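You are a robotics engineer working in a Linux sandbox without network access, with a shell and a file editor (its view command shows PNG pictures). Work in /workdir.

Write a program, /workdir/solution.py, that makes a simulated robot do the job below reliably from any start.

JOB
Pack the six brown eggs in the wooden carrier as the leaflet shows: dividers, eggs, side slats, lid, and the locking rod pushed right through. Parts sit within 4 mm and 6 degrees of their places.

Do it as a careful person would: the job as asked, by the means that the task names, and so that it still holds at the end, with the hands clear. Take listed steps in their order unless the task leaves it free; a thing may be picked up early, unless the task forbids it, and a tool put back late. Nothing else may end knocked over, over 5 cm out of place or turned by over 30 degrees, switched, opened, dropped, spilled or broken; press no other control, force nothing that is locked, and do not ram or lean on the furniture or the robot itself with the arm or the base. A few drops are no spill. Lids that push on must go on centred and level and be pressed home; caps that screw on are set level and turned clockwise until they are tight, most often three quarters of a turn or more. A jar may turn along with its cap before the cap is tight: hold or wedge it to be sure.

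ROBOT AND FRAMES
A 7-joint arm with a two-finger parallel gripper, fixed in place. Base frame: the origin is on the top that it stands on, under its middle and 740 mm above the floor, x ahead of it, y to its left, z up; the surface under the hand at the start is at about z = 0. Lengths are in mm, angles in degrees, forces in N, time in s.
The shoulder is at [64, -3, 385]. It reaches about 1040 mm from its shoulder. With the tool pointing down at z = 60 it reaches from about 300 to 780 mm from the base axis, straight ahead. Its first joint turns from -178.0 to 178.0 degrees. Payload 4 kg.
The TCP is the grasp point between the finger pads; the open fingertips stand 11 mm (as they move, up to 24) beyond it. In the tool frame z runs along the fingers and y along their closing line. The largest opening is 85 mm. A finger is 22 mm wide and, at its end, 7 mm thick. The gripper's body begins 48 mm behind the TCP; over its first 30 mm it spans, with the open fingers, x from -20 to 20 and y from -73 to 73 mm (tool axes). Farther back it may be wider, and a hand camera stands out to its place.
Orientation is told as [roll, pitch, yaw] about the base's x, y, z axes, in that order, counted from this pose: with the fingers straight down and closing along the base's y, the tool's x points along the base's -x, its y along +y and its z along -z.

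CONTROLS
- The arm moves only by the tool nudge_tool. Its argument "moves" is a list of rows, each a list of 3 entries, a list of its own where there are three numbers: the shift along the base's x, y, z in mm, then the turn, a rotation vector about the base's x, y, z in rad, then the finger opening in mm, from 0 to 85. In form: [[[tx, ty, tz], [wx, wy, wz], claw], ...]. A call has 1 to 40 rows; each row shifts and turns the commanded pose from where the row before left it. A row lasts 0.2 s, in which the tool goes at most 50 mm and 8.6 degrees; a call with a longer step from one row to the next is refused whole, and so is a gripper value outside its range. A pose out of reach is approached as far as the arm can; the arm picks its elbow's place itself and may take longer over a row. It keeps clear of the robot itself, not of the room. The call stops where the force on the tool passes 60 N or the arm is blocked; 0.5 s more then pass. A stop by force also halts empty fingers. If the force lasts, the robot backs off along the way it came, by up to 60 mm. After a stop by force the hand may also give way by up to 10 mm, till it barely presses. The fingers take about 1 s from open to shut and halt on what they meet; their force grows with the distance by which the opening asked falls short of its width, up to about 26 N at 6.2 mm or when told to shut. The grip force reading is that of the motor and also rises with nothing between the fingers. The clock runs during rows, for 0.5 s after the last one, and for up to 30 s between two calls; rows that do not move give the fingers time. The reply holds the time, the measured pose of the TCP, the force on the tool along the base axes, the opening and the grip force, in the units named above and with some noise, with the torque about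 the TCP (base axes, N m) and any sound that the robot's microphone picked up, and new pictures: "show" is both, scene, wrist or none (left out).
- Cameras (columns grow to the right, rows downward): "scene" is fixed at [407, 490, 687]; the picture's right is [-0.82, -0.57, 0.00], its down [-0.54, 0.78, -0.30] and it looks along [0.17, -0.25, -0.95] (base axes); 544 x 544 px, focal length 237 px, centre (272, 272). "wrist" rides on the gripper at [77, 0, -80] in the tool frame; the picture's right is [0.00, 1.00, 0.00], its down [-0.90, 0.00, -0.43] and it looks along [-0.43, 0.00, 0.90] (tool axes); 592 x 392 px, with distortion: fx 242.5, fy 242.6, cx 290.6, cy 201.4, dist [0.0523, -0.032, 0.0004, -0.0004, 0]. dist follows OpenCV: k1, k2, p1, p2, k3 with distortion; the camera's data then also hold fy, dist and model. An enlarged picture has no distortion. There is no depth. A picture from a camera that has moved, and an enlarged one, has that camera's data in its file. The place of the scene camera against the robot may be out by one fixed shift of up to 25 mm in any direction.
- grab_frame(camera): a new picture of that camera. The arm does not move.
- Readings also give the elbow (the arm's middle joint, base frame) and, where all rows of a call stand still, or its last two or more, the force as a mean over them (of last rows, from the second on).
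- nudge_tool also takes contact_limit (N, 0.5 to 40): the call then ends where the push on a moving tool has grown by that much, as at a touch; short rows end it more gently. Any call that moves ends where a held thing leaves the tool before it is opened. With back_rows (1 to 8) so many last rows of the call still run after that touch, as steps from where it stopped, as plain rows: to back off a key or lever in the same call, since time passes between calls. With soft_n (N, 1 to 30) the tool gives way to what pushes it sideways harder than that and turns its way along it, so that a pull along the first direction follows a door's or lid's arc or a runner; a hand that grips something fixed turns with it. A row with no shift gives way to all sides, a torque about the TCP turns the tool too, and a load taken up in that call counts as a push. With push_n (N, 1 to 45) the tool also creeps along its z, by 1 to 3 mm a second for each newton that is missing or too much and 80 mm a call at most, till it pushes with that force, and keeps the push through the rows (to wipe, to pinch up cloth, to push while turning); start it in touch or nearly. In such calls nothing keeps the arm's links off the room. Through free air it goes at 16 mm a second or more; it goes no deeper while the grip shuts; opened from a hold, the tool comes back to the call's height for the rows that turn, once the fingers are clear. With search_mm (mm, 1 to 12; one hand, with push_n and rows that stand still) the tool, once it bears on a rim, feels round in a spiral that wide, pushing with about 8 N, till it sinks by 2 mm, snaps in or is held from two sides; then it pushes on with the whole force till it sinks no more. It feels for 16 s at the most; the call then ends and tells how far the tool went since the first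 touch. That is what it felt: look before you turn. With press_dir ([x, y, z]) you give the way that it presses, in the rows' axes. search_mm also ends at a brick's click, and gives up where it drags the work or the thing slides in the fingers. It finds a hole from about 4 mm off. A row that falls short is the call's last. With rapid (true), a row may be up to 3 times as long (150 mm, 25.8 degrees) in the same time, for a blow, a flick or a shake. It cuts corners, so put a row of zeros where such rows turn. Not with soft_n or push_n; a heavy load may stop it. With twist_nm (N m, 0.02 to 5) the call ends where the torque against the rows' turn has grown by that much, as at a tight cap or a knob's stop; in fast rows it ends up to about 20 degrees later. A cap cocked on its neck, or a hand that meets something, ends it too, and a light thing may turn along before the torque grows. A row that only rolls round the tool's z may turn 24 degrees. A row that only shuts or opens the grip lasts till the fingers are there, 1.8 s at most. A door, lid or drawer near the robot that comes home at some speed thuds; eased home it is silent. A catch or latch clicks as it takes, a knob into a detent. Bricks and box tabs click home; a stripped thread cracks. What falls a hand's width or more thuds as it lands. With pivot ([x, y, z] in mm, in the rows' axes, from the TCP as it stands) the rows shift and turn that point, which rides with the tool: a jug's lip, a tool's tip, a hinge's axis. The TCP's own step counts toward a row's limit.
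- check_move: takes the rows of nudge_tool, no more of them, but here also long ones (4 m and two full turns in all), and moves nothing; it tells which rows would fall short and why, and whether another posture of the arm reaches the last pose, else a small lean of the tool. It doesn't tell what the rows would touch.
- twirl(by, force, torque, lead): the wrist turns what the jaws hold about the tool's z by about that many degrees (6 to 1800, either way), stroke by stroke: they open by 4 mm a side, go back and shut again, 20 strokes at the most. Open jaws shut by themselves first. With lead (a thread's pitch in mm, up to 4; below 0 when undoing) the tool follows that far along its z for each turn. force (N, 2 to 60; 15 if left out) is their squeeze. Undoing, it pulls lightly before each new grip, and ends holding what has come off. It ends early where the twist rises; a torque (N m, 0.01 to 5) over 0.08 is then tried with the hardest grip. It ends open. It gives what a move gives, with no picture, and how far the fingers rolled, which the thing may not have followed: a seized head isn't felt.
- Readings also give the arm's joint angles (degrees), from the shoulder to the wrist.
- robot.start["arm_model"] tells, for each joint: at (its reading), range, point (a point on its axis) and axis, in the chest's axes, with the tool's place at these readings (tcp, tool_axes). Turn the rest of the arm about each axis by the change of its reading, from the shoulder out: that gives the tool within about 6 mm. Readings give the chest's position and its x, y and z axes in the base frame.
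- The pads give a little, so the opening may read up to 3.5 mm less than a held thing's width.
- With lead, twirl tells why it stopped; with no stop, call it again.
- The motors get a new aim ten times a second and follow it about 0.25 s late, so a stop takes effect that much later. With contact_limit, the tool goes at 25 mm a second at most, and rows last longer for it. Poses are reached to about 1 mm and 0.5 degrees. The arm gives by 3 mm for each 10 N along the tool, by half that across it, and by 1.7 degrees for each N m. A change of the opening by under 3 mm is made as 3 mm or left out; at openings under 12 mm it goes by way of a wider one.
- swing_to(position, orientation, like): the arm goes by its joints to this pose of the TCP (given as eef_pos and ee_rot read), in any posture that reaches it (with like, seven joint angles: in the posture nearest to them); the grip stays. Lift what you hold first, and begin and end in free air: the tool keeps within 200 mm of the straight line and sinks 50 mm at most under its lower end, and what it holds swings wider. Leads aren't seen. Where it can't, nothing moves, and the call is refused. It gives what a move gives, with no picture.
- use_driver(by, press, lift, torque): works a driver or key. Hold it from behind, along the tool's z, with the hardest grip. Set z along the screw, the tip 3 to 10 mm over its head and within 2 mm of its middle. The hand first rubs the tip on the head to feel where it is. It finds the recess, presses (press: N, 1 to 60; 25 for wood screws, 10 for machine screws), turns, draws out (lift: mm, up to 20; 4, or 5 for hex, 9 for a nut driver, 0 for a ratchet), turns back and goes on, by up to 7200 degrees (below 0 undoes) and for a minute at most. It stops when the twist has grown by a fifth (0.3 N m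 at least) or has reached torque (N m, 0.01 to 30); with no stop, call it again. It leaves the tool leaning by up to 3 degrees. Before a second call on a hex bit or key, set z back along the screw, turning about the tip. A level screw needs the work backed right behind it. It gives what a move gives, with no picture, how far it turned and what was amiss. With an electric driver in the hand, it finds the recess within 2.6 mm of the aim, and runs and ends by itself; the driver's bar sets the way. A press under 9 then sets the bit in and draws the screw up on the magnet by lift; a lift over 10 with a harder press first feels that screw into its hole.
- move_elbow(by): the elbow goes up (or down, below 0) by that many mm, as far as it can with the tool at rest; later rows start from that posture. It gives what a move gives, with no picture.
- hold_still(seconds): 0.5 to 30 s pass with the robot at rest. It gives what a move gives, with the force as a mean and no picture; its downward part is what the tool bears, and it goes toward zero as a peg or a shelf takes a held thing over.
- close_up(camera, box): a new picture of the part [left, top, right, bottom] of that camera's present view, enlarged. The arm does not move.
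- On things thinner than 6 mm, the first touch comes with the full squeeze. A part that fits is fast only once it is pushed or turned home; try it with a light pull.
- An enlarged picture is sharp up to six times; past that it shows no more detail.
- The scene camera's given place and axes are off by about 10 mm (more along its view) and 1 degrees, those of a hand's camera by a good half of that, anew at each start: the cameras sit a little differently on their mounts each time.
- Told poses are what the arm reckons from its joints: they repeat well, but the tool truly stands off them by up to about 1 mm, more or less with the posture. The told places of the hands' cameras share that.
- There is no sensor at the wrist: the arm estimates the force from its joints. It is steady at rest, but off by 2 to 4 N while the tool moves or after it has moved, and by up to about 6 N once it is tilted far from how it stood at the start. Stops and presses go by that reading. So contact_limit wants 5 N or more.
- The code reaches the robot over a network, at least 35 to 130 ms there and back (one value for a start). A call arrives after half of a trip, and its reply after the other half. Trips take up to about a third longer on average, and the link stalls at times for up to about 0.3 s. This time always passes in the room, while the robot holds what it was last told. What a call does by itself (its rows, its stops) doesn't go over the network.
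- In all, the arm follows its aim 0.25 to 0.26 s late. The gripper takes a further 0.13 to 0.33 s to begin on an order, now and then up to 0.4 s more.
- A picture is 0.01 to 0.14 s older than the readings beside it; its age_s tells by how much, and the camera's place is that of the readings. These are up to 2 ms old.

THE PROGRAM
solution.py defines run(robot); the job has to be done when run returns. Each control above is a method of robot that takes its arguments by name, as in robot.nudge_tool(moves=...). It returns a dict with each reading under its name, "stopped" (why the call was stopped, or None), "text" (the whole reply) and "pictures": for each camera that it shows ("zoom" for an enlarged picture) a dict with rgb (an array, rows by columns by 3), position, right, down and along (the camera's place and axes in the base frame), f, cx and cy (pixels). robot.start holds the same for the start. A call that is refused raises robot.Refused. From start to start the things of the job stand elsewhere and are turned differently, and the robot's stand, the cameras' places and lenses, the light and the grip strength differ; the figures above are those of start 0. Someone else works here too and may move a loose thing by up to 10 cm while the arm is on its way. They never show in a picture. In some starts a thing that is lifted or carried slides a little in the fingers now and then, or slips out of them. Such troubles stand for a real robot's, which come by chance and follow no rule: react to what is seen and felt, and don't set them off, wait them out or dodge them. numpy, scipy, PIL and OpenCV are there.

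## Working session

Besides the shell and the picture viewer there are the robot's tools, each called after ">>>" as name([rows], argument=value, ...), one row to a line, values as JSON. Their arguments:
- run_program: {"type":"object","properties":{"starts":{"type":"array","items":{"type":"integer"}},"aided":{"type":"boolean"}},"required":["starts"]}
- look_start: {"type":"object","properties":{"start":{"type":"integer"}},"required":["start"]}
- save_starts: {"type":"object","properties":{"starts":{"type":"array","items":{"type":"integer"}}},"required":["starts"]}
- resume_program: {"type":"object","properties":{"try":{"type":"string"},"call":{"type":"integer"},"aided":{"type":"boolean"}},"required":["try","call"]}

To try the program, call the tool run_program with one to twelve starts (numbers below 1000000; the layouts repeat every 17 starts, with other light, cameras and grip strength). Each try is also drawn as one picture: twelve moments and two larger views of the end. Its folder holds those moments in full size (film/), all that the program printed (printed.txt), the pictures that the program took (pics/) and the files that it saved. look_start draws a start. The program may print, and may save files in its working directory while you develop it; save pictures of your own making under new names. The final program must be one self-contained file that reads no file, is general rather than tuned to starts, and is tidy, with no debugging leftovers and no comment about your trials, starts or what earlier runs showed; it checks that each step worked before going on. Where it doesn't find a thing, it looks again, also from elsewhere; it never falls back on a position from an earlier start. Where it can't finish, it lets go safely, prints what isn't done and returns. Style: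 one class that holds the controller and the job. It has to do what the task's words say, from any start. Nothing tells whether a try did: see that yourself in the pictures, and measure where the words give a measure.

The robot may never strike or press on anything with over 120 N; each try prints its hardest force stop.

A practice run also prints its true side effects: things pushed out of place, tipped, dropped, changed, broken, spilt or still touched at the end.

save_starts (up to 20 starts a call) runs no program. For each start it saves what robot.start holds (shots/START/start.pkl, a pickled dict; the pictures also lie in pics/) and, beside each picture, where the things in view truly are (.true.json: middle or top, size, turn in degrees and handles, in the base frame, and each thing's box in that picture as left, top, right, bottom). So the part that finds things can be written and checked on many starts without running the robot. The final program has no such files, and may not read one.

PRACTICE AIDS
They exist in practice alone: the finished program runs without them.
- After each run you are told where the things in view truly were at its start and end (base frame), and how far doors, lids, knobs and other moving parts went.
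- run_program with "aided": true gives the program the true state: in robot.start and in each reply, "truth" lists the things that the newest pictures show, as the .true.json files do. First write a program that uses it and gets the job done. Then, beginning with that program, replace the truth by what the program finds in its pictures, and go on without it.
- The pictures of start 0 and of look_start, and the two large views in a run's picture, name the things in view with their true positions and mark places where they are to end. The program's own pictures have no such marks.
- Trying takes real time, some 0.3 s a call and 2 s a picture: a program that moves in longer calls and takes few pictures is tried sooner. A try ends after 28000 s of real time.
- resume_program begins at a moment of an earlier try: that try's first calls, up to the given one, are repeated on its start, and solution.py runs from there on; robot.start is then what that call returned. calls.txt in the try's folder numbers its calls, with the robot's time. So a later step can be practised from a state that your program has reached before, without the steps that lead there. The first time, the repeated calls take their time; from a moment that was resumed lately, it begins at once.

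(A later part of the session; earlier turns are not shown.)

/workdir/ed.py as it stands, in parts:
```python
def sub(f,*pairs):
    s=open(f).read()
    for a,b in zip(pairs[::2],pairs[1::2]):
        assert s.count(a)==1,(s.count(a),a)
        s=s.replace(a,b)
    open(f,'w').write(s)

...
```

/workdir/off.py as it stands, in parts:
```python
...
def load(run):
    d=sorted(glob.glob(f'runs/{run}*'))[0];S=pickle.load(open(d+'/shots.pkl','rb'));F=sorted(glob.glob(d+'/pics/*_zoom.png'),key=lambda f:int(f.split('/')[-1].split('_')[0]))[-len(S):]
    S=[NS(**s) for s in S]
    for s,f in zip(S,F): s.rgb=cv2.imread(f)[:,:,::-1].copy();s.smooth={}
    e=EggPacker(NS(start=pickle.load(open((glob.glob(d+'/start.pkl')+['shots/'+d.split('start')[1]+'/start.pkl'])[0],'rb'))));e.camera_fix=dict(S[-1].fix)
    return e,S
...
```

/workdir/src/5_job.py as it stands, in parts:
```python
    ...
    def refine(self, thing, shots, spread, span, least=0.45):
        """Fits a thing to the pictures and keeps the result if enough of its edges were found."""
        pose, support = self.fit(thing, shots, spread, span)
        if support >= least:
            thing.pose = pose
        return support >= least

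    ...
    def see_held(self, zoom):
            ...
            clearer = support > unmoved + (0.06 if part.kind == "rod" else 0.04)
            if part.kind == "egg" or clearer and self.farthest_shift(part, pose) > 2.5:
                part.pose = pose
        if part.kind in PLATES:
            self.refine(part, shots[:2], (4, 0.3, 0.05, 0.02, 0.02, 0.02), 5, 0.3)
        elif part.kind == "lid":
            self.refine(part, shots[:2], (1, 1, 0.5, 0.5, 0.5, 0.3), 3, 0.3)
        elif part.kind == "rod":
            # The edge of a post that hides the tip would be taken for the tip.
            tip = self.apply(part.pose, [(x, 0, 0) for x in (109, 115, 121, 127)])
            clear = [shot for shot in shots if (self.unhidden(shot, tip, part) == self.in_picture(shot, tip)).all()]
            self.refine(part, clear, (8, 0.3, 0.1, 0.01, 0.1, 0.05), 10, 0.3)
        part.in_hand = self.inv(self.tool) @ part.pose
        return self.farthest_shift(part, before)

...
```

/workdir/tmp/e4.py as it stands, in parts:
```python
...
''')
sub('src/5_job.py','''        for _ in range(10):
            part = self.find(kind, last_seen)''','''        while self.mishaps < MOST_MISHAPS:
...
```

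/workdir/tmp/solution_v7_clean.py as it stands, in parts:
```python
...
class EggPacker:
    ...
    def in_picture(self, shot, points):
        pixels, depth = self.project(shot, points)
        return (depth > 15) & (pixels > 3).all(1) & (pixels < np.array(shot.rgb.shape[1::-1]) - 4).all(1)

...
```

```bash
cd /workdir && python3 - <<'E'
from ed import sub
sub('src/5_job.py',
 '''            # The edge of a post that hides the tip would be taken for the tip.
''','''            # Only the tip tells the rod's place lengthwise, and the edge of a post that hides it would be taken for it.
''',
 '''            self.refine(part, clear, (8, 0.3, 0.1, 0.01, 0.1, 0.05), 10, 0.3)
''','''            lengthwise = 8 if any(self.in_picture(shot, tip).all() for shot in clear) else 0.01
            self.refine(part, clear, (lengthwise, 0.3, 0.1, 0.01, 0.1, 0.05), 10, 0.3)
''')
E
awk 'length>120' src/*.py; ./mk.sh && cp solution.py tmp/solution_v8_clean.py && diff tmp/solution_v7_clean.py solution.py
```

```text
1235c1235
<         """Measures the carrier and the held part anew. Tells whether either has moved."""
---
>         """Measures the carrier and the held part anew. Gives the part's shift; infinite if the carrier had gone."""
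1245c1245
<             return True
---
>             return np.inf
1263c1263
<             # The edge of a post that hides the tip would be taken for the tip.
---
>             # Only the tip tells the rod's place lengthwise, and the edge of a post that hides it would be taken for it.
1266c1266,1267
<             self.refine(part, clear, (8, 0.3, 0.1, 0.01, 0.1, 0.05), 10, 0.3)
---
>             lengthwise = 8 if any(self.in_picture(shot, tip).all() for shot in clear) else 0.01
>             self.refine(part, clear, (lengthwise, 0.3, 0.1, 0.01, 0.1, 0.05), 10, 0.3)
1268c1269
<         return self.farthest_shift(part, before) > (5 if part.kind == "egg" else 2.5)
---
>         return self.farthest_shift(part, before)
1275,1276c1276,1280
<         """Carries the held part to hover above its seat, until it is seen to lie still in the fingers."""
<         for _ in range(6):
---
>         """Carries the held part to hover above its seat, until it is seen to lie still in the fingers.
> 
>         Two looks may disagree about a part that has not moved, so the shift that is allowed grows with each round.
>         """
>         for slack in (2.5, 2.5, 3.5, 5, 6.5, 8):
1282c1286
<                 if self.see_held(zoom):
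---
>                 if self.see_held(zoom) > slack:
1290c1294
<             if not self.see_held(zoom):
---
>             if self.see_held(zoom) < slack:
1439c1443
<                 entered = self.enter_slat(seat, 0.4 + 0.45 * attempt) and not self.see_held(zoom)
---
>                 entered = self.enter_slat(seat, 0.4 + 0.45 * attempt) and self.see_held(zoom) < 2.5
```

>>> run_program(starts=[212,223,224,225,226,227,228,229,230,231,232,233])

```text
start 212: the program ran to its end; ended at 1331 s after 731 calls; force stops 0; side effects: none; picture: runs/070_start212/film.png
truly, at the start (base frame, mm): egg carrier middle [470.0, 81.0, 64.0], turned 24.0 degrees; long divider middle [319.0, -140.0, 24.0], turned 29.0 degrees; short divider middle [358.0, -210.0, 24.0], turned 29.0 degrees; side slat middle [299.0, -106.0, 26.0], turned 29.0 degrees; short divider middle [338.0, -175.0, 24.0], turned 29.0 degrees; side slat middle [279.0, -71.0, 26.0], turned 29.0 degrees; brown egg middle [642.0, 147.0, 37.0], turned 49.0 degrees; brown egg middle [691.0, 203.0, 37.0], turned 49.0 degrees; brown egg middle [741.0, 259.0, 37.0], turned 49.0 degrees; brown egg middle [698.0, 97.0, 37.0], turned 49.0 degrees; brown egg middle [748.0, 153.0, 37.0], turned 49.0 degrees; brown egg middle [797.0, 210.0, 37.0], turned 49.0 degrees; carrier lid middle [626.0, 390.0, 15.0], turned 21.0 degrees; locking rod middle [227.0, 25.0, 28.0], turned -43.0 degrees; carrier leaflet middle [238.0, 292.0, 133.0], turned 49.0 degrees; egg board middle [719.0, 178.0, 7.0], turned 49.0 degrees
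truly, at the end (base frame, mm): egg carrier middle [470.0, 80.0, 64.0], turned 24.0 degrees; side slat middle [445.0, 134.0, 56.0], turned 24.0 degrees; carrier lid middle [470.0, 79.0, 87.0], turned 24.0 degrees; locking rod middle [466.0, 78.0, 109.0], turned 114.0 degrees; carrier leaflet middle [238.0, 292.0, 133.0], turned 49.0 degrees; rod rest middle [226.0, 25.0, 15.0], turned 47.0 degrees; egg board middle [719.0, 178.0, 7.0], turned 49.0 degrees; slotted board middle [319.0, -140.0, 9.0], turned 29.0 degrees
The carrier is packed and locked.

start 223: the program ran to its end; ended at 1334 s after 748 calls; force stops 0; side effects: none; picture: runs/070_start223/film.png
truly, at the start (base frame, mm): egg carrier middle [503.0, 100.0, 64.0], turned 40.0 degrees; long divider middle [360.0, -98.0, 24.0], turned 71.0 degrees; short divider middle [435.0, -125.0, 24.0], turned 71.0 degrees; side slat middle [322.0, -85.0, 26.0], turned 71.0 degrees; short divider middle [398.0, -112.0, 24.0], turned 71.0 degrees; side slat middle [284.0, -72.0, 26.0], turned 71.0 degrees; brown egg middle [679.0, 211.0, 37.0], turned 42.0 degrees; brown egg middle [735.0, 261.0, 37.0], turned 42.0 degrees; brown egg middle [791.0, 311.0, 37.0], turned 42.0 degrees; brown egg middle [729.0, 155.0, 37.0], turned 42.0 degrees; brown egg middle [785.0, 205.0, 37.0], turned 42.0 degrees; brown egg middle [841.0, 255.0, 37.0], turned 42.0 degrees; carrier lid middle [603.0, 317.0, 15.0], turned 44.0 degrees; locking rod middle [208.0, 0.0, 28.0], turned -42.0 degrees; carrier leaflet middle [307.0, 294.0, 133.0], turned 45.0 degrees
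truly, at the end (base frame, mm): egg carrier middle [503.0, 100.0, 64.0], turned 40.0 degrees; side slat middle [542.0, 54.0, 56.0], turned 40.0 degrees; carrier lid middle [504.0, 100.0, 87.0], turned 40.0 degrees; locking rod middle [500.0, 97.0, 109.0], turned 130.0 degrees; carrier leaflet middle [307.0, 294.0, 133.0], turned 45.0 degrees; slotted board middle [360.0, -98.0, 9.0], turned 71.0 degrees; rod rest middle [207.0, 0.0, 15.0], turned 48.0 degrees; egg board middle [760.0, 233.0, 7.0], turned 42.0 degrees
The carrier is packed and locked.

start 224: the program ran to its end; ended at 1269 s after 744 calls; force stops 0; side effects: none; picture: runs/070_start224/film.png
truly, at the start (base frame, mm): egg carrier middle [507.0, 86.0, 64.0], turned 52.0 degrees; long divider middle [378.0, -115.0, 24.0], turned 33.0 degrees; short divider middle [421.0, -183.0, 24.0], turned 33.0 degrees; side slat middle [357.0, -81.0, 26.0], turned 33.0 degrees; short divider middle [400.0, -149.0, 24.0], turned 33.0 degrees; side slat middle [335.0, -48.0, 26.0], turned 33.0 degrees; brown egg middle [685.0, 176.0, 37.0], turned 48.0 degrees; brown egg middle [735.0, 232.0, 37.0], turned 48.0 degrees; brown egg middle [786.0, 287.0, 37.0], turned 48.0 degrees; brown egg middle [740.0, 126.0, 37.0], turned 48.0 degrees; brown egg middle [791.0, 181.0, 37.0], turned 48.0 degrees; brown egg middle [841.0, 236.0, 37.0], turned 48.0 degrees; carrier lid middle [656.0, 356.0, 15.0], turned 44.0 degrees; locking rod middle [232.0, 17.0, 28.0], turned -56.0 degrees; slotted board middle [378.0, -115.0, 9.0], turned 33.0 degrees
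truly, at the end (base frame, mm): egg carrier middle [508.0, 87.0, 64.0], turned 52.0 degrees; side slat middle [460.0, 124.0, 56.0], turned 52.0 degrees; carrier lid middle [508.0, 86.0, 87.0], turned 52.0 degrees; locking rod middle [505.0, 84.0, 109.0], turned 142.0 degrees; carrier leaflet middle [316.0, 354.0, 133.0], turned 45.0 degrees; slotted board middle [379.0, -115.0, 9.0], turned 32.0 degrees; rod rest middle [230.0, 16.0, 15.0], turned 34.0 degrees; egg board middle [762.0, 206.0, 7.0], turned 48.0 degrees
The carrier is packed and locked.

start 225: the program ran to its end; ended at 1585 s after 887 calls; force stops 0; side effects: none; picture: runs/070_start225/film.png
truly, at the start (base frame, mm): egg carrier middle [483.0, 117.0, 64.0], turned 29.0 degrees; long divider middle [341.0, -148.0, 24.0], turned 71.0 degrees; short divider middle [417.0, -174.0, 24.0], turned 71.0 degrees; side slat middle [303.0, -136.0, 26.0], turned 71.0 degrees; short divider middle [379.0, -161.0, 24.0], turned 71.0 degrees; side slat middle [265.0, -123.0, 26.0], turned 71.0 degrees; brown egg middle [680.0, 197.0, 37.0], turned 46.0 degrees; brown egg middle [732.0, 251.0, 37.0], turned 46.0 degrees; brown egg middle [785.0, 305.0, 37.0], turned 46.0 degrees; brown egg middle [733.0, 145.0, 37.0], turned 46.0 degrees; brown egg middle [786.0, 199.0, 37.0], turned 46.0 degrees; brown egg middle [838.0, 252.0, 37.0], turned 46.0 degrees; carrier lid middle [634.0, 424.0, 15.0], turned 24.0 degrees; locking rod middle [200.0, -55.0, 28.0], turned -48.0 degrees; carrier leaflet middle [279.0, 254.0, 133.0], turned 51.0 degrees; slotted board middle [341.0, -148.0, 9.0], turned 71.0 degrees
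truly, at the end (base frame, mm): egg carrier middle [484.0, 117.0, 64.0], turned 29.0 degrees; side slat middle [455.0, 170.0, 56.0], turned -151.0 degrees; carrier lid middle [484.0, 117.0, 87.0], turned 29.0 degrees; locking rod middle [480.0, 115.0, 109.0], turned 119.0 degrees; carrier leaflet middle [279.0, 254.0, 133.0], turned 51.0 degrees; egg board middle [758.0, 225.0, 7.0], turned 46.0 degrees; slotted board middle [341.0, -148.0, 9.0], turned 71.0 degrees; rod rest middle [199.0, -55.0, 15.0], turned 42.0 degrees
Trouble with the short divider: the arm did not get to [ 372. -184.  195.] (stopped in row 4: the held thing left the tool; the commanded pose is now the measured one).
Trouble with the short divider: the fingers met something on their way to it.
The carrier is packed and locked.

start 226: the program ran to its end; ended at 1407 s after 802 calls; force stops 0; side effects: none; picture: runs/070_start226/film.png
truly, at the start (base frame, mm): egg carrier middle [447.0, 58.0, 64.0], turned 17.0 degrees; long divider middle [297.0, -185.0, 24.0], turned 47.0 degrees; short divider middle [355.0, -240.0, 24.0], turned 47.0 degrees; side slat middle [267.0, -158.0, 26.0], turned 47.0 degrees; short divider middle [326.0, -213.0, 24.0], turned 47.0 degrees; side slat middle [238.0, -131.0, 26.0], turned 47.0 degrees; brown egg middle [637.0, 171.0, 37.0], turned 35.0 degrees; brown egg middle [698.0, 214.0, 37.0], turned 35.0 degrees; brown egg middle [759.0, 257.0, 37.0], turned 35.0 degrees; brown egg middle [680.0, 110.0, 37.0], turned 35.0 degrees; brown egg middle [741.0, 153.0, 37.0], turned 35.0 degrees; brown egg middle [803.0, 196.0, 37.0], turned 35.0 degrees; carrier lid middle [613.0, 348.0, 15.0], turned 42.0 degrees; locking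 rod middle [186.0, -48.0, 28.0], turned -45.0 degrees; slotted board middle [297.0, -185.0, 9.0], turned 47.0 degrees
truly, at the end (base frame, mm): egg carrier middle [447.0, 57.0, 64.0], turned 17.0 degrees; side slat middle [430.0, 115.0, 56.0], turned 16.0 degrees; carrier lid middle [447.0, 57.0, 87.0], turned 17.0 degrees; locking rod middle [443.0, 56.0, 109.0], turned -73.0 degrees; carrier leaflet middle [275.0, 283.0, 133.0], turned 46.0 degrees; rod rest middle [185.0, -48.0, 15.0], turned 45.0 degrees; egg board middle [719.0, 183.0, 7.0], turned 35.0 degrees; slotted board middle [297.0, -185.0, 9.0], turned 47.0 degrees
Trouble with the lid: the arm was stopped on its way (stopped in row 5: the held thing left the tool; the commanded pose is now the measured one).
The carrier is packed and locked.

start 227: the program ran to its end; ended at 1326 s after 755 calls; force stops 0; side effects: none; picture: runs/070_start227/film.png
truly, at the start (base frame, mm): egg carrier middle [486.0, 70.0, 64.0], turned 47.0 degrees; long divider middle [350.0, -117.0, 24.0], turned 25.0 degrees; short divider middle [384.0, -190.0, 24.0], turned 25.0 degrees; side slat middle [333.0, -81.0, 26.0], turned 25.0 degrees; short divider middle [367.0, -153.0, 24.0], turned 25.0 degrees; side slat middle [316.0, -45.0, 26.0], turned 25.0 degrees; brown egg middle [673.0, 204.0, 37.0], turned 47.0 degrees; brown egg middle [724.0, 259.0, 37.0], turned 47.0 degrees; brown egg middle [776.0, 313.0, 37.0], turned 47.0 degrees; brown egg middle [728.0, 153.0, 37.0], turned 47.0 degrees; brown egg middle [779.0, 207.0, 37.0], turned 47.0 degrees; brown egg middle [830.0, 262.0, 37.0], turned 47.0 degrees; carrier lid middle [563.0, 315.0, 15.0], turned 50.0 degrees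; locking rod middle [237.0, 13.0, 28.0], turned -30.0 degrees; carrier leaflet middle [291.0, 348.0, 133.0], turned 44.0 degrees
truly, at the end (base frame, mm): egg carrier middle [485.0, 70.0, 64.0], turned 47.0 degrees; side slat middle [528.0, 28.0, 56.0], turned 47.0 degrees; carrier lid middle [485.0, 70.0, 87.0], turned 47.0 degrees; locking rod middle [482.0, 67.0, 109.0], turned 137.0 degrees; carrier leaflet middle [291.0, 348.0, 133.0], turned 44.0 degrees; rod rest middle [237.0, 12.0, 15.0], turned 61.0 degrees; slotted board middle [350.0, -118.0, 9.0], turned 25.0 degrees; egg board middle [751.0, 233.0, 7.0], turned 47.0 degrees
The carrier is packed and locked.

start 228: the program ran to its end; ended at 1314 s after 749 calls; force stops 0; side effects: none; picture: runs/070_start228/film.png
truly, at the start (base frame, mm): egg carrier middle [493.0, 37.0, 64.0], turned 73.0 degrees; long divider middle [341.0, -186.0, 24.0], turned 50.0 degrees; short divider middle [402.0, -237.0, 24.0], turned 50.0 degrees; side slat middle [310.0, -160.0, 26.0], turned 50.0 degrees; short divider middle [372.0, -211.0, 24.0], turned 50.0 degrees; side slat middle [279.0, -134.0, 26.0], turned 50.0 degrees; brown egg middle [655.0, 153.0, 37.0], turned 50.0 degrees; brown egg middle [703.0, 210.0, 37.0], turned 50.0 degrees; brown egg middle [751.0, 268.0, 37.0], turned 50.0 degrees; brown egg middle [713.0, 105.0, 37.0], turned 50.0 degrees; brown egg middle [761.0, 163.0, 37.0], turned 50.0 degrees; brown egg middle [808.0, 221.0, 37.0], turned 50.0 degrees; carrier lid middle [622.0, 341.0, 15.0], turned 43.0 degrees; locking rod middle [165.0, -91.0, 28.0], turned -44.0 degrees; slotted board middle [341.0, -186.0, 9.0], turned 50.0 degrees
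truly, at the end (base frame, mm): egg carrier middle [493.0, 38.0, 64.0], turned 73.0 degrees; side slat middle [435.0, 56.0, 56.0], turned 73.0 degrees; carrier lid middle [494.0, 37.0, 87.0], turned 73.0 degrees; locking rod middle [492.0, 34.0, 109.0], turned 163.0 degrees; carrier leaflet middle [297.0, 287.0, 133.0], turned 45.0 degrees; slotted board middle [341.0, -185.0, 9.0], turned 50.0 degrees; egg board middle [731.0, 186.0, 7.0], turned 50.0 degrees; rod rest middle [164.0, -92.0, 15.0], turned 46.0 degrees
Trouble with the side slat: the arm did not get to [ 285. -128.   88.] (stopped in row 7: the held thing left the tool; the commanded pose is now the measured one).
The carrier is packed and locked.

start 229: the program ran to its end; ended at 1297 s after 734 calls; force stops 0; side effects: none; picture: runs/070_start229/film.png
truly, at the start (base frame, mm): egg carrier middle [470.0, 81.0, 64.0], turned 24.0 degrees; long divider middle [319.0, -140.0, 24.0], turned 29.0 degrees; short divider middle [358.0, -210.0, 24.0], turned 29.0 degrees; side slat middle [299.0, -106.0, 26.0], turned 29.0 degrees; short divider middle [338.0, -175.0, 24.0], turned 29.0 degrees; side slat middle [279.0, -71.0, 26.0], turned 29.0 degrees; brown egg middle [642.0, 147.0, 37.0], turned 49.0 degrees; brown egg middle [691.0, 203.0, 37.0], turned 49.0 degrees; brown egg middle [741.0, 259.0, 37.0], turned 49.0 degrees; brown egg middle [698.0, 97.0, 37.0], turned 49.0 degrees; brown egg middle [748.0, 153.0, 37.0], turned 49.0 degrees; brown egg middle [797.0, 210.0, 37.0], turned 49.0 degrees; carrier lid middle [626.0, 390.0, 15.0], turned 21.0 degrees; locking rod middle [227.0, 25.0, 28.0], turned -43.0 degrees; carrier leaflet middle [238.0, 292.0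, 133.0], turned 49.0 degrees
truly, at the end (base frame, mm): egg carrier middle [470.0, 81.0, 64.0], turned 24.0 degrees; side slat middle [494.0, 26.0, 56.0], turned 24.0 degrees; carrier lid middle [470.0, 81.0, 87.0], turned 24.0 degrees; locking rod middle [466.0, 79.0, 109.0], turned -66.0 degrees; carrier leaflet middle [238.0, 292.0, 133.0], turned 49.0 degrees; rod rest middle [226.0, 25.0, 15.0], turned 47.0 degrees; egg board middle [719.0, 178.0, 7.0], turned 49.0 degrees; slotted board middle [319.0, -140.0, 9.0], turned 29.0 degrees
The carrier is packed and locked.

start 230: the program ran to its end; ended at 1566 s after 881 calls; force stops 0; side effects: none; picture: runs/070_start230/film.png
truly, at the start (base frame, mm): egg carrier middle [450.0, 64.0, 64.0], turned 34.0 degrees; long divider middle [363.0, -175.0, 24.0], turned 48.0 degrees; short divider middle [423.0, -228.0, 24.0], turned 48.0 degrees; side slat middle [334.0, -148.0, 26.0], turned 48.0 degrees; short divider middle [393.0, -201.0, 24.0], turned 48.0 degrees; side slat middle [304.0, -121.0, 26.0], turned 48.0 degrees; brown egg middle [658.0, 158.0, 37.0], turned 51.0 degrees; brown egg middle [705.0, 217.0, 37.0], turned 51.0 degrees; brown egg middle [752.0, 275.0, 37.0], turned 51.0 degrees; brown egg middle [716.0, 111.0, 37.0], turned 51.0 degrees; brown egg middle [763.0, 170.0, 37.0], turned 51.0 degrees; brown egg middle [810.0, 228.0, 37.0], turned 51.0 degrees; carrier lid middle [655.0, 364.0, 15.0], turned 39.0 degrees; locking rod middle [226.0, -110.0, 28.0], turned -41.0 degrees; carrier leaflet middle [338.0, 353.0, 133.0], turned 38.0 degrees; egg board middle [734.0, 193.0, 7.0], turned 51.0 degrees
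truly, at the end (base frame, mm): egg carrier middle [449.0, 64.0, 64.0], turned 34.0 degrees; side slat middle [482.0, 13.0, 56.0], turned 34.0 degrees; carrier lid middle [449.0, 64.0, 87.0], turned 34.0 degrees; locking rod middle [446.0, 61.0, 109.0], turned -56.0 degrees; carrier leaflet middle [338.0, 353.0, 133.0], turned 38.0 degrees; slotted board middle [364.0, -175.0, 9.0], turned 48.0 degrees; rod rest middle [225.0, -111.0, 15.0], turned 48.0 degrees; egg board middle [734.0, 193.0, 7.0], turned 51.0 degrees
Trouble with the egg: the arm did not get to [506. -25. 135.] (stopped in row 27: the held thing left the tool; the commanded pose is now the measured one).
Trouble with the lid: it is no longer where it was.
The carrier is packed and locked.

start 231: the program ran to its end; ended at 1598 s after 910 calls; force stops 0; side effects: none; picture: runs/070_start231/film.png
truly, at the start (base frame, mm): egg carrier middle [488.0, 32.0, 64.0], turned 47.0 degrees; long divider middle [332.0, -226.0, 24.0], turned 44.0 degrees; short divider middle [388.0, -283.0, 24.0], turned 44.0 degrees; side slat middle [304.0, -197.0, 26.0], turned 44.0 degrees; short divider middle [360.0, -254.0, 24.0], turned 44.0 degrees; side slat middle [276.0, -169.0, 26.0], turned 44.0 degrees; brown egg middle [692.0, 107.0, 37.0], turned 45.0 degrees; brown egg middle [745.0, 160.0, 37.0], turned 45.0 degrees; brown egg middle [798.0, 213.0, 37.0], turned 45.0 degrees; brown egg middle [745.0, 54.0, 37.0], turned 45.0 degrees; brown egg middle [798.0, 106.0, 37.0], turned 45.0 degrees; brown egg middle [851.0, 159.0, 37.0], turned 45.0 degrees; carrier lid middle [685.0, 340.0, 15.0], turned 53.0 degrees; locking rod middle [227.0, -60.0, 28.0], turned -21.0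 degrees; carrier leaflet middle [386.0, 352.0, 133.0], turned 50.0 degrees; egg board middle [771.0, 133.0, 7.0], turned 45.0 degrees
truly, at the end (base frame, mm): egg carrier middle [546.0, -29.0, 64.0], turned 49.0 degrees; side slat middle [501.0, 10.0, 56.0], turned 48.0 degrees; carrier lid middle [546.0, -29.0, 87.0], turned 48.0 degrees; locking rod middle [544.0, -33.0, 109.0], turned 139.0 degrees; slotted board middle [332.0, -226.0, 9.0], turned 44.0 degrees; egg board middle [771.0, 133.0, 7.0], turned 45.0 degrees; rod rest middle [226.0, -61.0, 15.0], turned 69.0 degrees; carrier leaflet middle [386.0, 352.0, 133.0], turned 50.0 degrees
Trouble with the egg: the arm did not get to [692. 107. 135.] (stopped in row 9: the held thing left the tool; the commanded pose is now the measured one).
The carrier is packed and locked.

start 232: the program ran to its end; ended at 1320 s after 739 calls; force stops 0; side effects: none; picture: runs/070_start232/film.png
truly, at the start (base frame, mm): egg carrier middle [495.0, 8.0, 64.0], turned 24.0 degrees; long divider middle [337.0, -190.0, 24.0], turned 56.0 degrees; short divider middle [403.0, -235.0, 24.0], turned 56.0 degrees; side slat middle [304.0, -168.0, 26.0], turned 56.0 degrees; short divider middle [370.0, -213.0, 24.0], turned 56.0 degrees; side slat middle [271.0, -145.0, 26.0], turned 56.0 degrees; brown egg middle [690.0, 117.0, 37.0], turned 57.0 degrees; brown egg middle [730.0, 180.0, 37.0], turned 57.0 degrees; brown egg middle [771.0, 243.0, 37.0], turned 57.0 degrees; brown egg middle [753.0, 76.0, 37.0], turned 57.0 degrees; brown egg middle [793.0, 139.0, 37.0], turned 57.0 degrees; brown egg middle [834.0, 202.0, 37.0], turned 57.0 degrees; carrier lid middle [621.0, 311.0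, 15.0], turned 46.0 degrees; locking rod middle [186.0, -72.0, 28.0], turned -52.0 degrees; carrier leaflet middle [276.0, 265.0, 133.0], turned 43.0 degrees; egg board middle [762.0, 159.0, 7.0], turned 57.0 degrees
truly, at the end (base frame, mm): egg carrier middle [496.0, 9.0, 64.0], turned 24.0 degrees; side slat middle [520.0, -47.0, 56.0], turned 24.0 degrees; carrier lid middle [496.0, 9.0, 87.0], turned 24.0 degrees; locking rod middle [492.0, 7.0, 109.0], turned 113.0 degrees; carrier leaflet middle [276.0, 265.0, 133.0], turned 43.0 degrees; slotted board middle [337.0, -190.0, 9.0], turned 56.0 degrees; egg board middle [762.0, 159.0, 7.0], turned 57.0 degrees; rod rest middle [185.0, -73.0, 15.0], turned 38.0 degrees
Trouble with the lid: it is no longer where it was.
The carrier is packed and locked.

start 233: the program ran to its end; ended at 1229 s after 710 calls; force stops 0; side effects: none; picture: runs/070_start233/film.png
truly, at the start (base frame, mm): egg carrier middle [468.0, 121.0, 64.0], turned 47.0 degrees; long divider middle [340.0, -176.0, 24.0], turned 59.0 degrees; short divider middle [409.0, -217.0, 24.0], turned 59.0 degrees; side slat middle [305.0, -156.0, 26.0], turned 59.0 degrees; short divider middle [374.0, -196.0, 24.0], turned 59.0 degrees; side slat middle [271.0, -135.0, 26.0], turned 59.0 degrees; brown egg middle [636.0, 167.0, 37.0], turned 45.0 degrees; brown egg middle [689.0, 220.0, 37.0], turned 45.0 degrees; brown egg middle [743.0, 273.0, 37.0], turned 45.0 degrees; brown egg middle [689.0, 114.0, 37.0], turned 45.0 degrees; brown egg middle [742.0, 167.0, 37.0], turned 45.0 degrees; brown egg middle [795.0, 220.0, 37.0], turned 45.0 degrees; carrier lid middle [633.0, 361.0, 15.0], turned 38.0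 degrees; locking rod middle [257.0, -40.0, 28.0], turned -45.0 degrees; carrier leaflet middle [268.0, 300.0, 133.0], turned 41.0 degrees
truly, at the end (base frame, mm): egg carrier middle [469.0, 121.0, 64.0], turned 47.0 degrees; side slat middle [426.0, 162.0, 56.0], turned -133.0 degrees; carrier lid middle [470.0, 121.0, 87.0], turned 46.0 degrees; locking rod middle [466.0, 118.0, 109.0], turned 137.0 degrees; carrier leaflet middle [268.0, 300.0, 133.0], turned 41.0 degrees; rod rest middle [256.0, -41.0, 15.0], turned 45.0 degrees; egg board middle [715.0, 193.0, 7.0], turned 45.0 degrees; slotted board middle [340.0, -176.0, 9.0], turned 59.0 degrees
The carrier is packed and locked.
```

```bash
cd /workdir; cmp solution.py runs/070_start233/solution.py && echo same; python3 - <<'E'
import glob,json,cv2,numpy as np
def green(im):
    b,g,r=[im[...,i].astype(int) for i in range(3)]
    return ((g>r+12)&(g>b+12)).mean()
ims=[]
for d in sorted(glob.glob("runs/070_start*")):
    fs=sorted(glob.glob(d+"/pics/*_zoom.json"),key=lambda f:int(f.split('/')[-1].split('_')[0]))
    rows=[]
    for f in fs[-110:]:
        j=json.load(open(f))
        if j['position'][2]<480: rows.append((int(f.split('/')[-1].split('_')[0]),j,f[:-4]+"png"))
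    # check pictures of a seated slat: camera about 314 high, f about 345, some green but no lid
    c=[r for r in rows if 305<r[1]['position'][2]<325 and 325<r[1]['f']<365 and 0.02<green(cv2.imread(r[2]))<0.15]
    n,j,p=c[-1]; print(d[-3:],[r[0] for r in c])
    im=cv2.resize(cv2.imread(p),(500,331),interpolation=cv2.INTER_AREA); cv2.putText(im,d[-3:],(4,20),0,.7,(0,255,255),2); ims.append(im)
cv2.imwrite("tmp/m.jpg",np.vstack([np.hstack(ims[i:i+3]) for i in range(0,12,3)]),[1,92])
E
```

```text
same
212 [584, 648]
223 [624, 667]
224 [665]
225 [781, 824]
226 [630, 687]Traceback (most recent call last):
  File "<stdin>", line 14, in <module>
IndexError: list index out of range
```

View /workdir/tmp/m.jpg

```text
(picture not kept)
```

View /workdir/runs/070_start231/film.png

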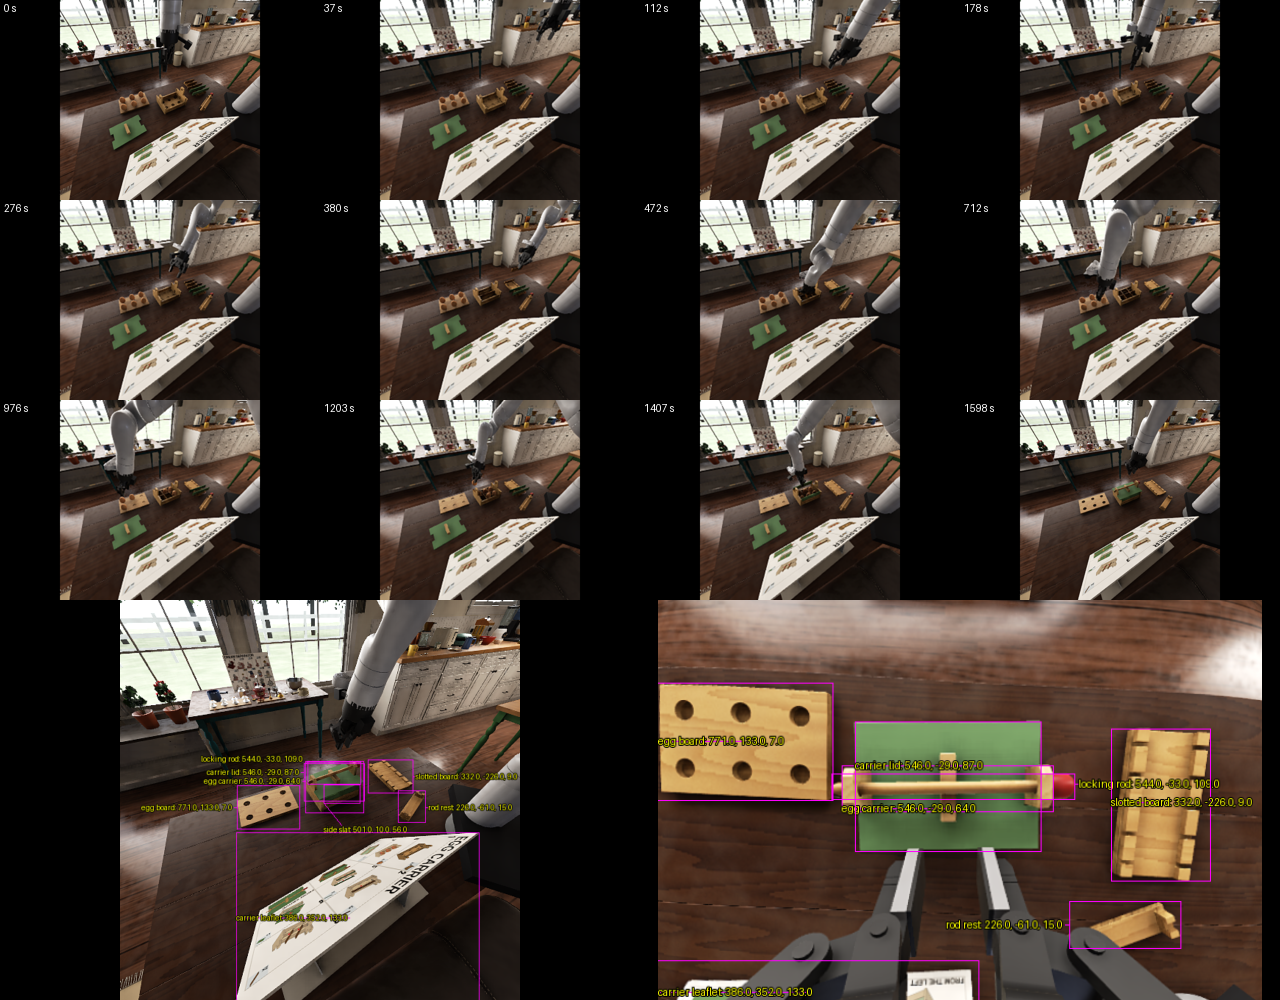

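```bash
cd /workdir && rm -f tmp/m2.jpg && python3 - <<'E'
import glob,json,cv2,numpy as np
ims=[]
for d in sorted(glob.glob("runs/070_start*")):
    fs=sorted(glob.glob(d+"/pics/*_zoom.json"),key=lambda f:int(f.split('/')[-1].split('_')[0]))
    rows=[(int(f.split('/')[-1].split('_')[0]),json.load(open(f)),f[:-4]+"png") for f in fs[-110:]]
    c=[r for r in rows if 305<r[1]['position'][2]<325 and 325<r[1]['f']<365]
    n,j,p=c[-1]; print(d[-3:],[r[0] for r in c])
    im=cv2.resize(cv2.imread(p),(500,331),interpolation=cv2.INTER_AREA); cv2.putText(im,d[-3:],(4,20),0,.7,(0,255,255),2); ims.append(im)
cv2.imwrite("tmp/m2.jpg",np.vstack([np.hstack(ims[i:i+3]) for i in range(0,12,3)]),[1,92])
E
grep -nE "open\(|pickle|truth|import os|TODO" solution.py; grep -c "^class " solution.py
```

```text
212 [584, 648]
223 [624, 667]
224 [621, 665]
225 [781, 824]
226 [630, 687]
1Traceback (most recent call last):
  File "<stdin>", line 7, in <module>
IndexError: list index out of range
```

View /workdir/tmp/m2.jpg

```text
The path /workdir/tmp/m2.jpg does not exist. Please provide a valid path.
```

```bash
cd /workdir && python3 - <<'E'
import glob,json,cv2,numpy as np
ims=[]
for d in sorted(glob.glob("runs/070_start*")):
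    fs=sorted(glob.glob(d+"/pics/*_zoom.json"),key=lambda f:int(f.split('/')[-1].split('_')[0]))
    rows=[(int(f.split('/')[-1].split('_')[0]),json.load(open(f)),f[:-4]+"png") for f in fs[-100:]]
    # the seat checks are taken from about 314 mm up: the last is the lid's, the one before it the second slat's
    c=[r for r in rows if 309<r[1]['position'][2]<319]
    print(d[-3:],[(r[0],int(r[1]['f'])) for r in c])
    n,j,p=c[-2]
    im=cv2.resize(cv2.imread(p),(500,331),interpolation=cv2.INTER_AREA); cv2.putText(im,d[-3:],(4,20),0,.7,(0,255,255),2); ims.append(im)
cv2.imwrite("tmp/m2.jpg",np.vstack([np.hstack(ims[i:i+3]) for i in range(0,12,3)]),[1,92])
E
```

```text
212 [(584, 344), (648, 343), (695, 451)]
223 [(624, 355), (667, 357), (711, 466)]
224 [(621, 348), (665, 349), (709, 459)]
225 [(781, 363), (824, 363), (864, 480)]
226 [(630, 349), (687, 350), (775, 457)]
227 [(631, 370), (671, 373), (719, 484)]
228 [(643, 359), (684, 358), (720, 468)]
229 [(590, 340), (647, 340), (696, 445)]
230 [(744, 361), (785, 361), (858, 361)]
231 [(791, 333), (847, 336), (884, 433)]
232 [(583, 339), (630, 338), (714, 447)]
233 [(586, 355), (626, 354), (673, 464)]
```

View /workdir/tmp/m2.jpg

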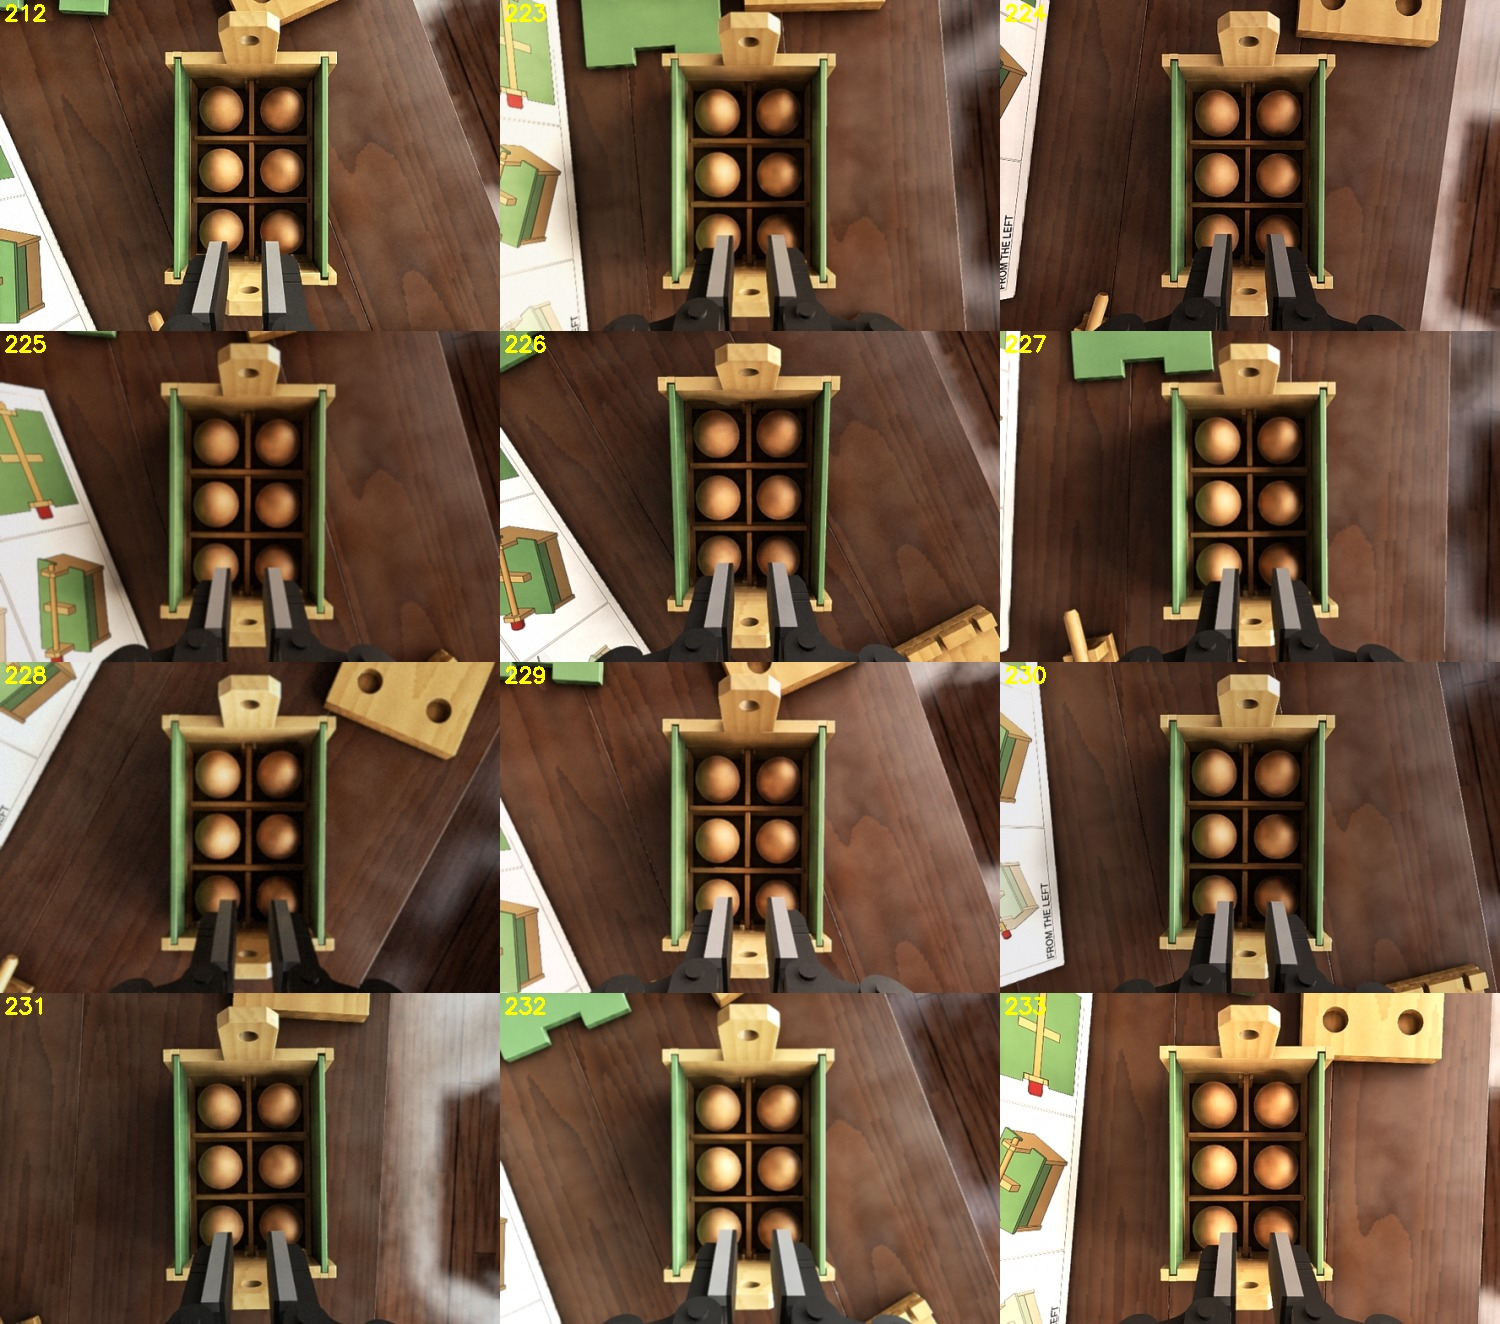

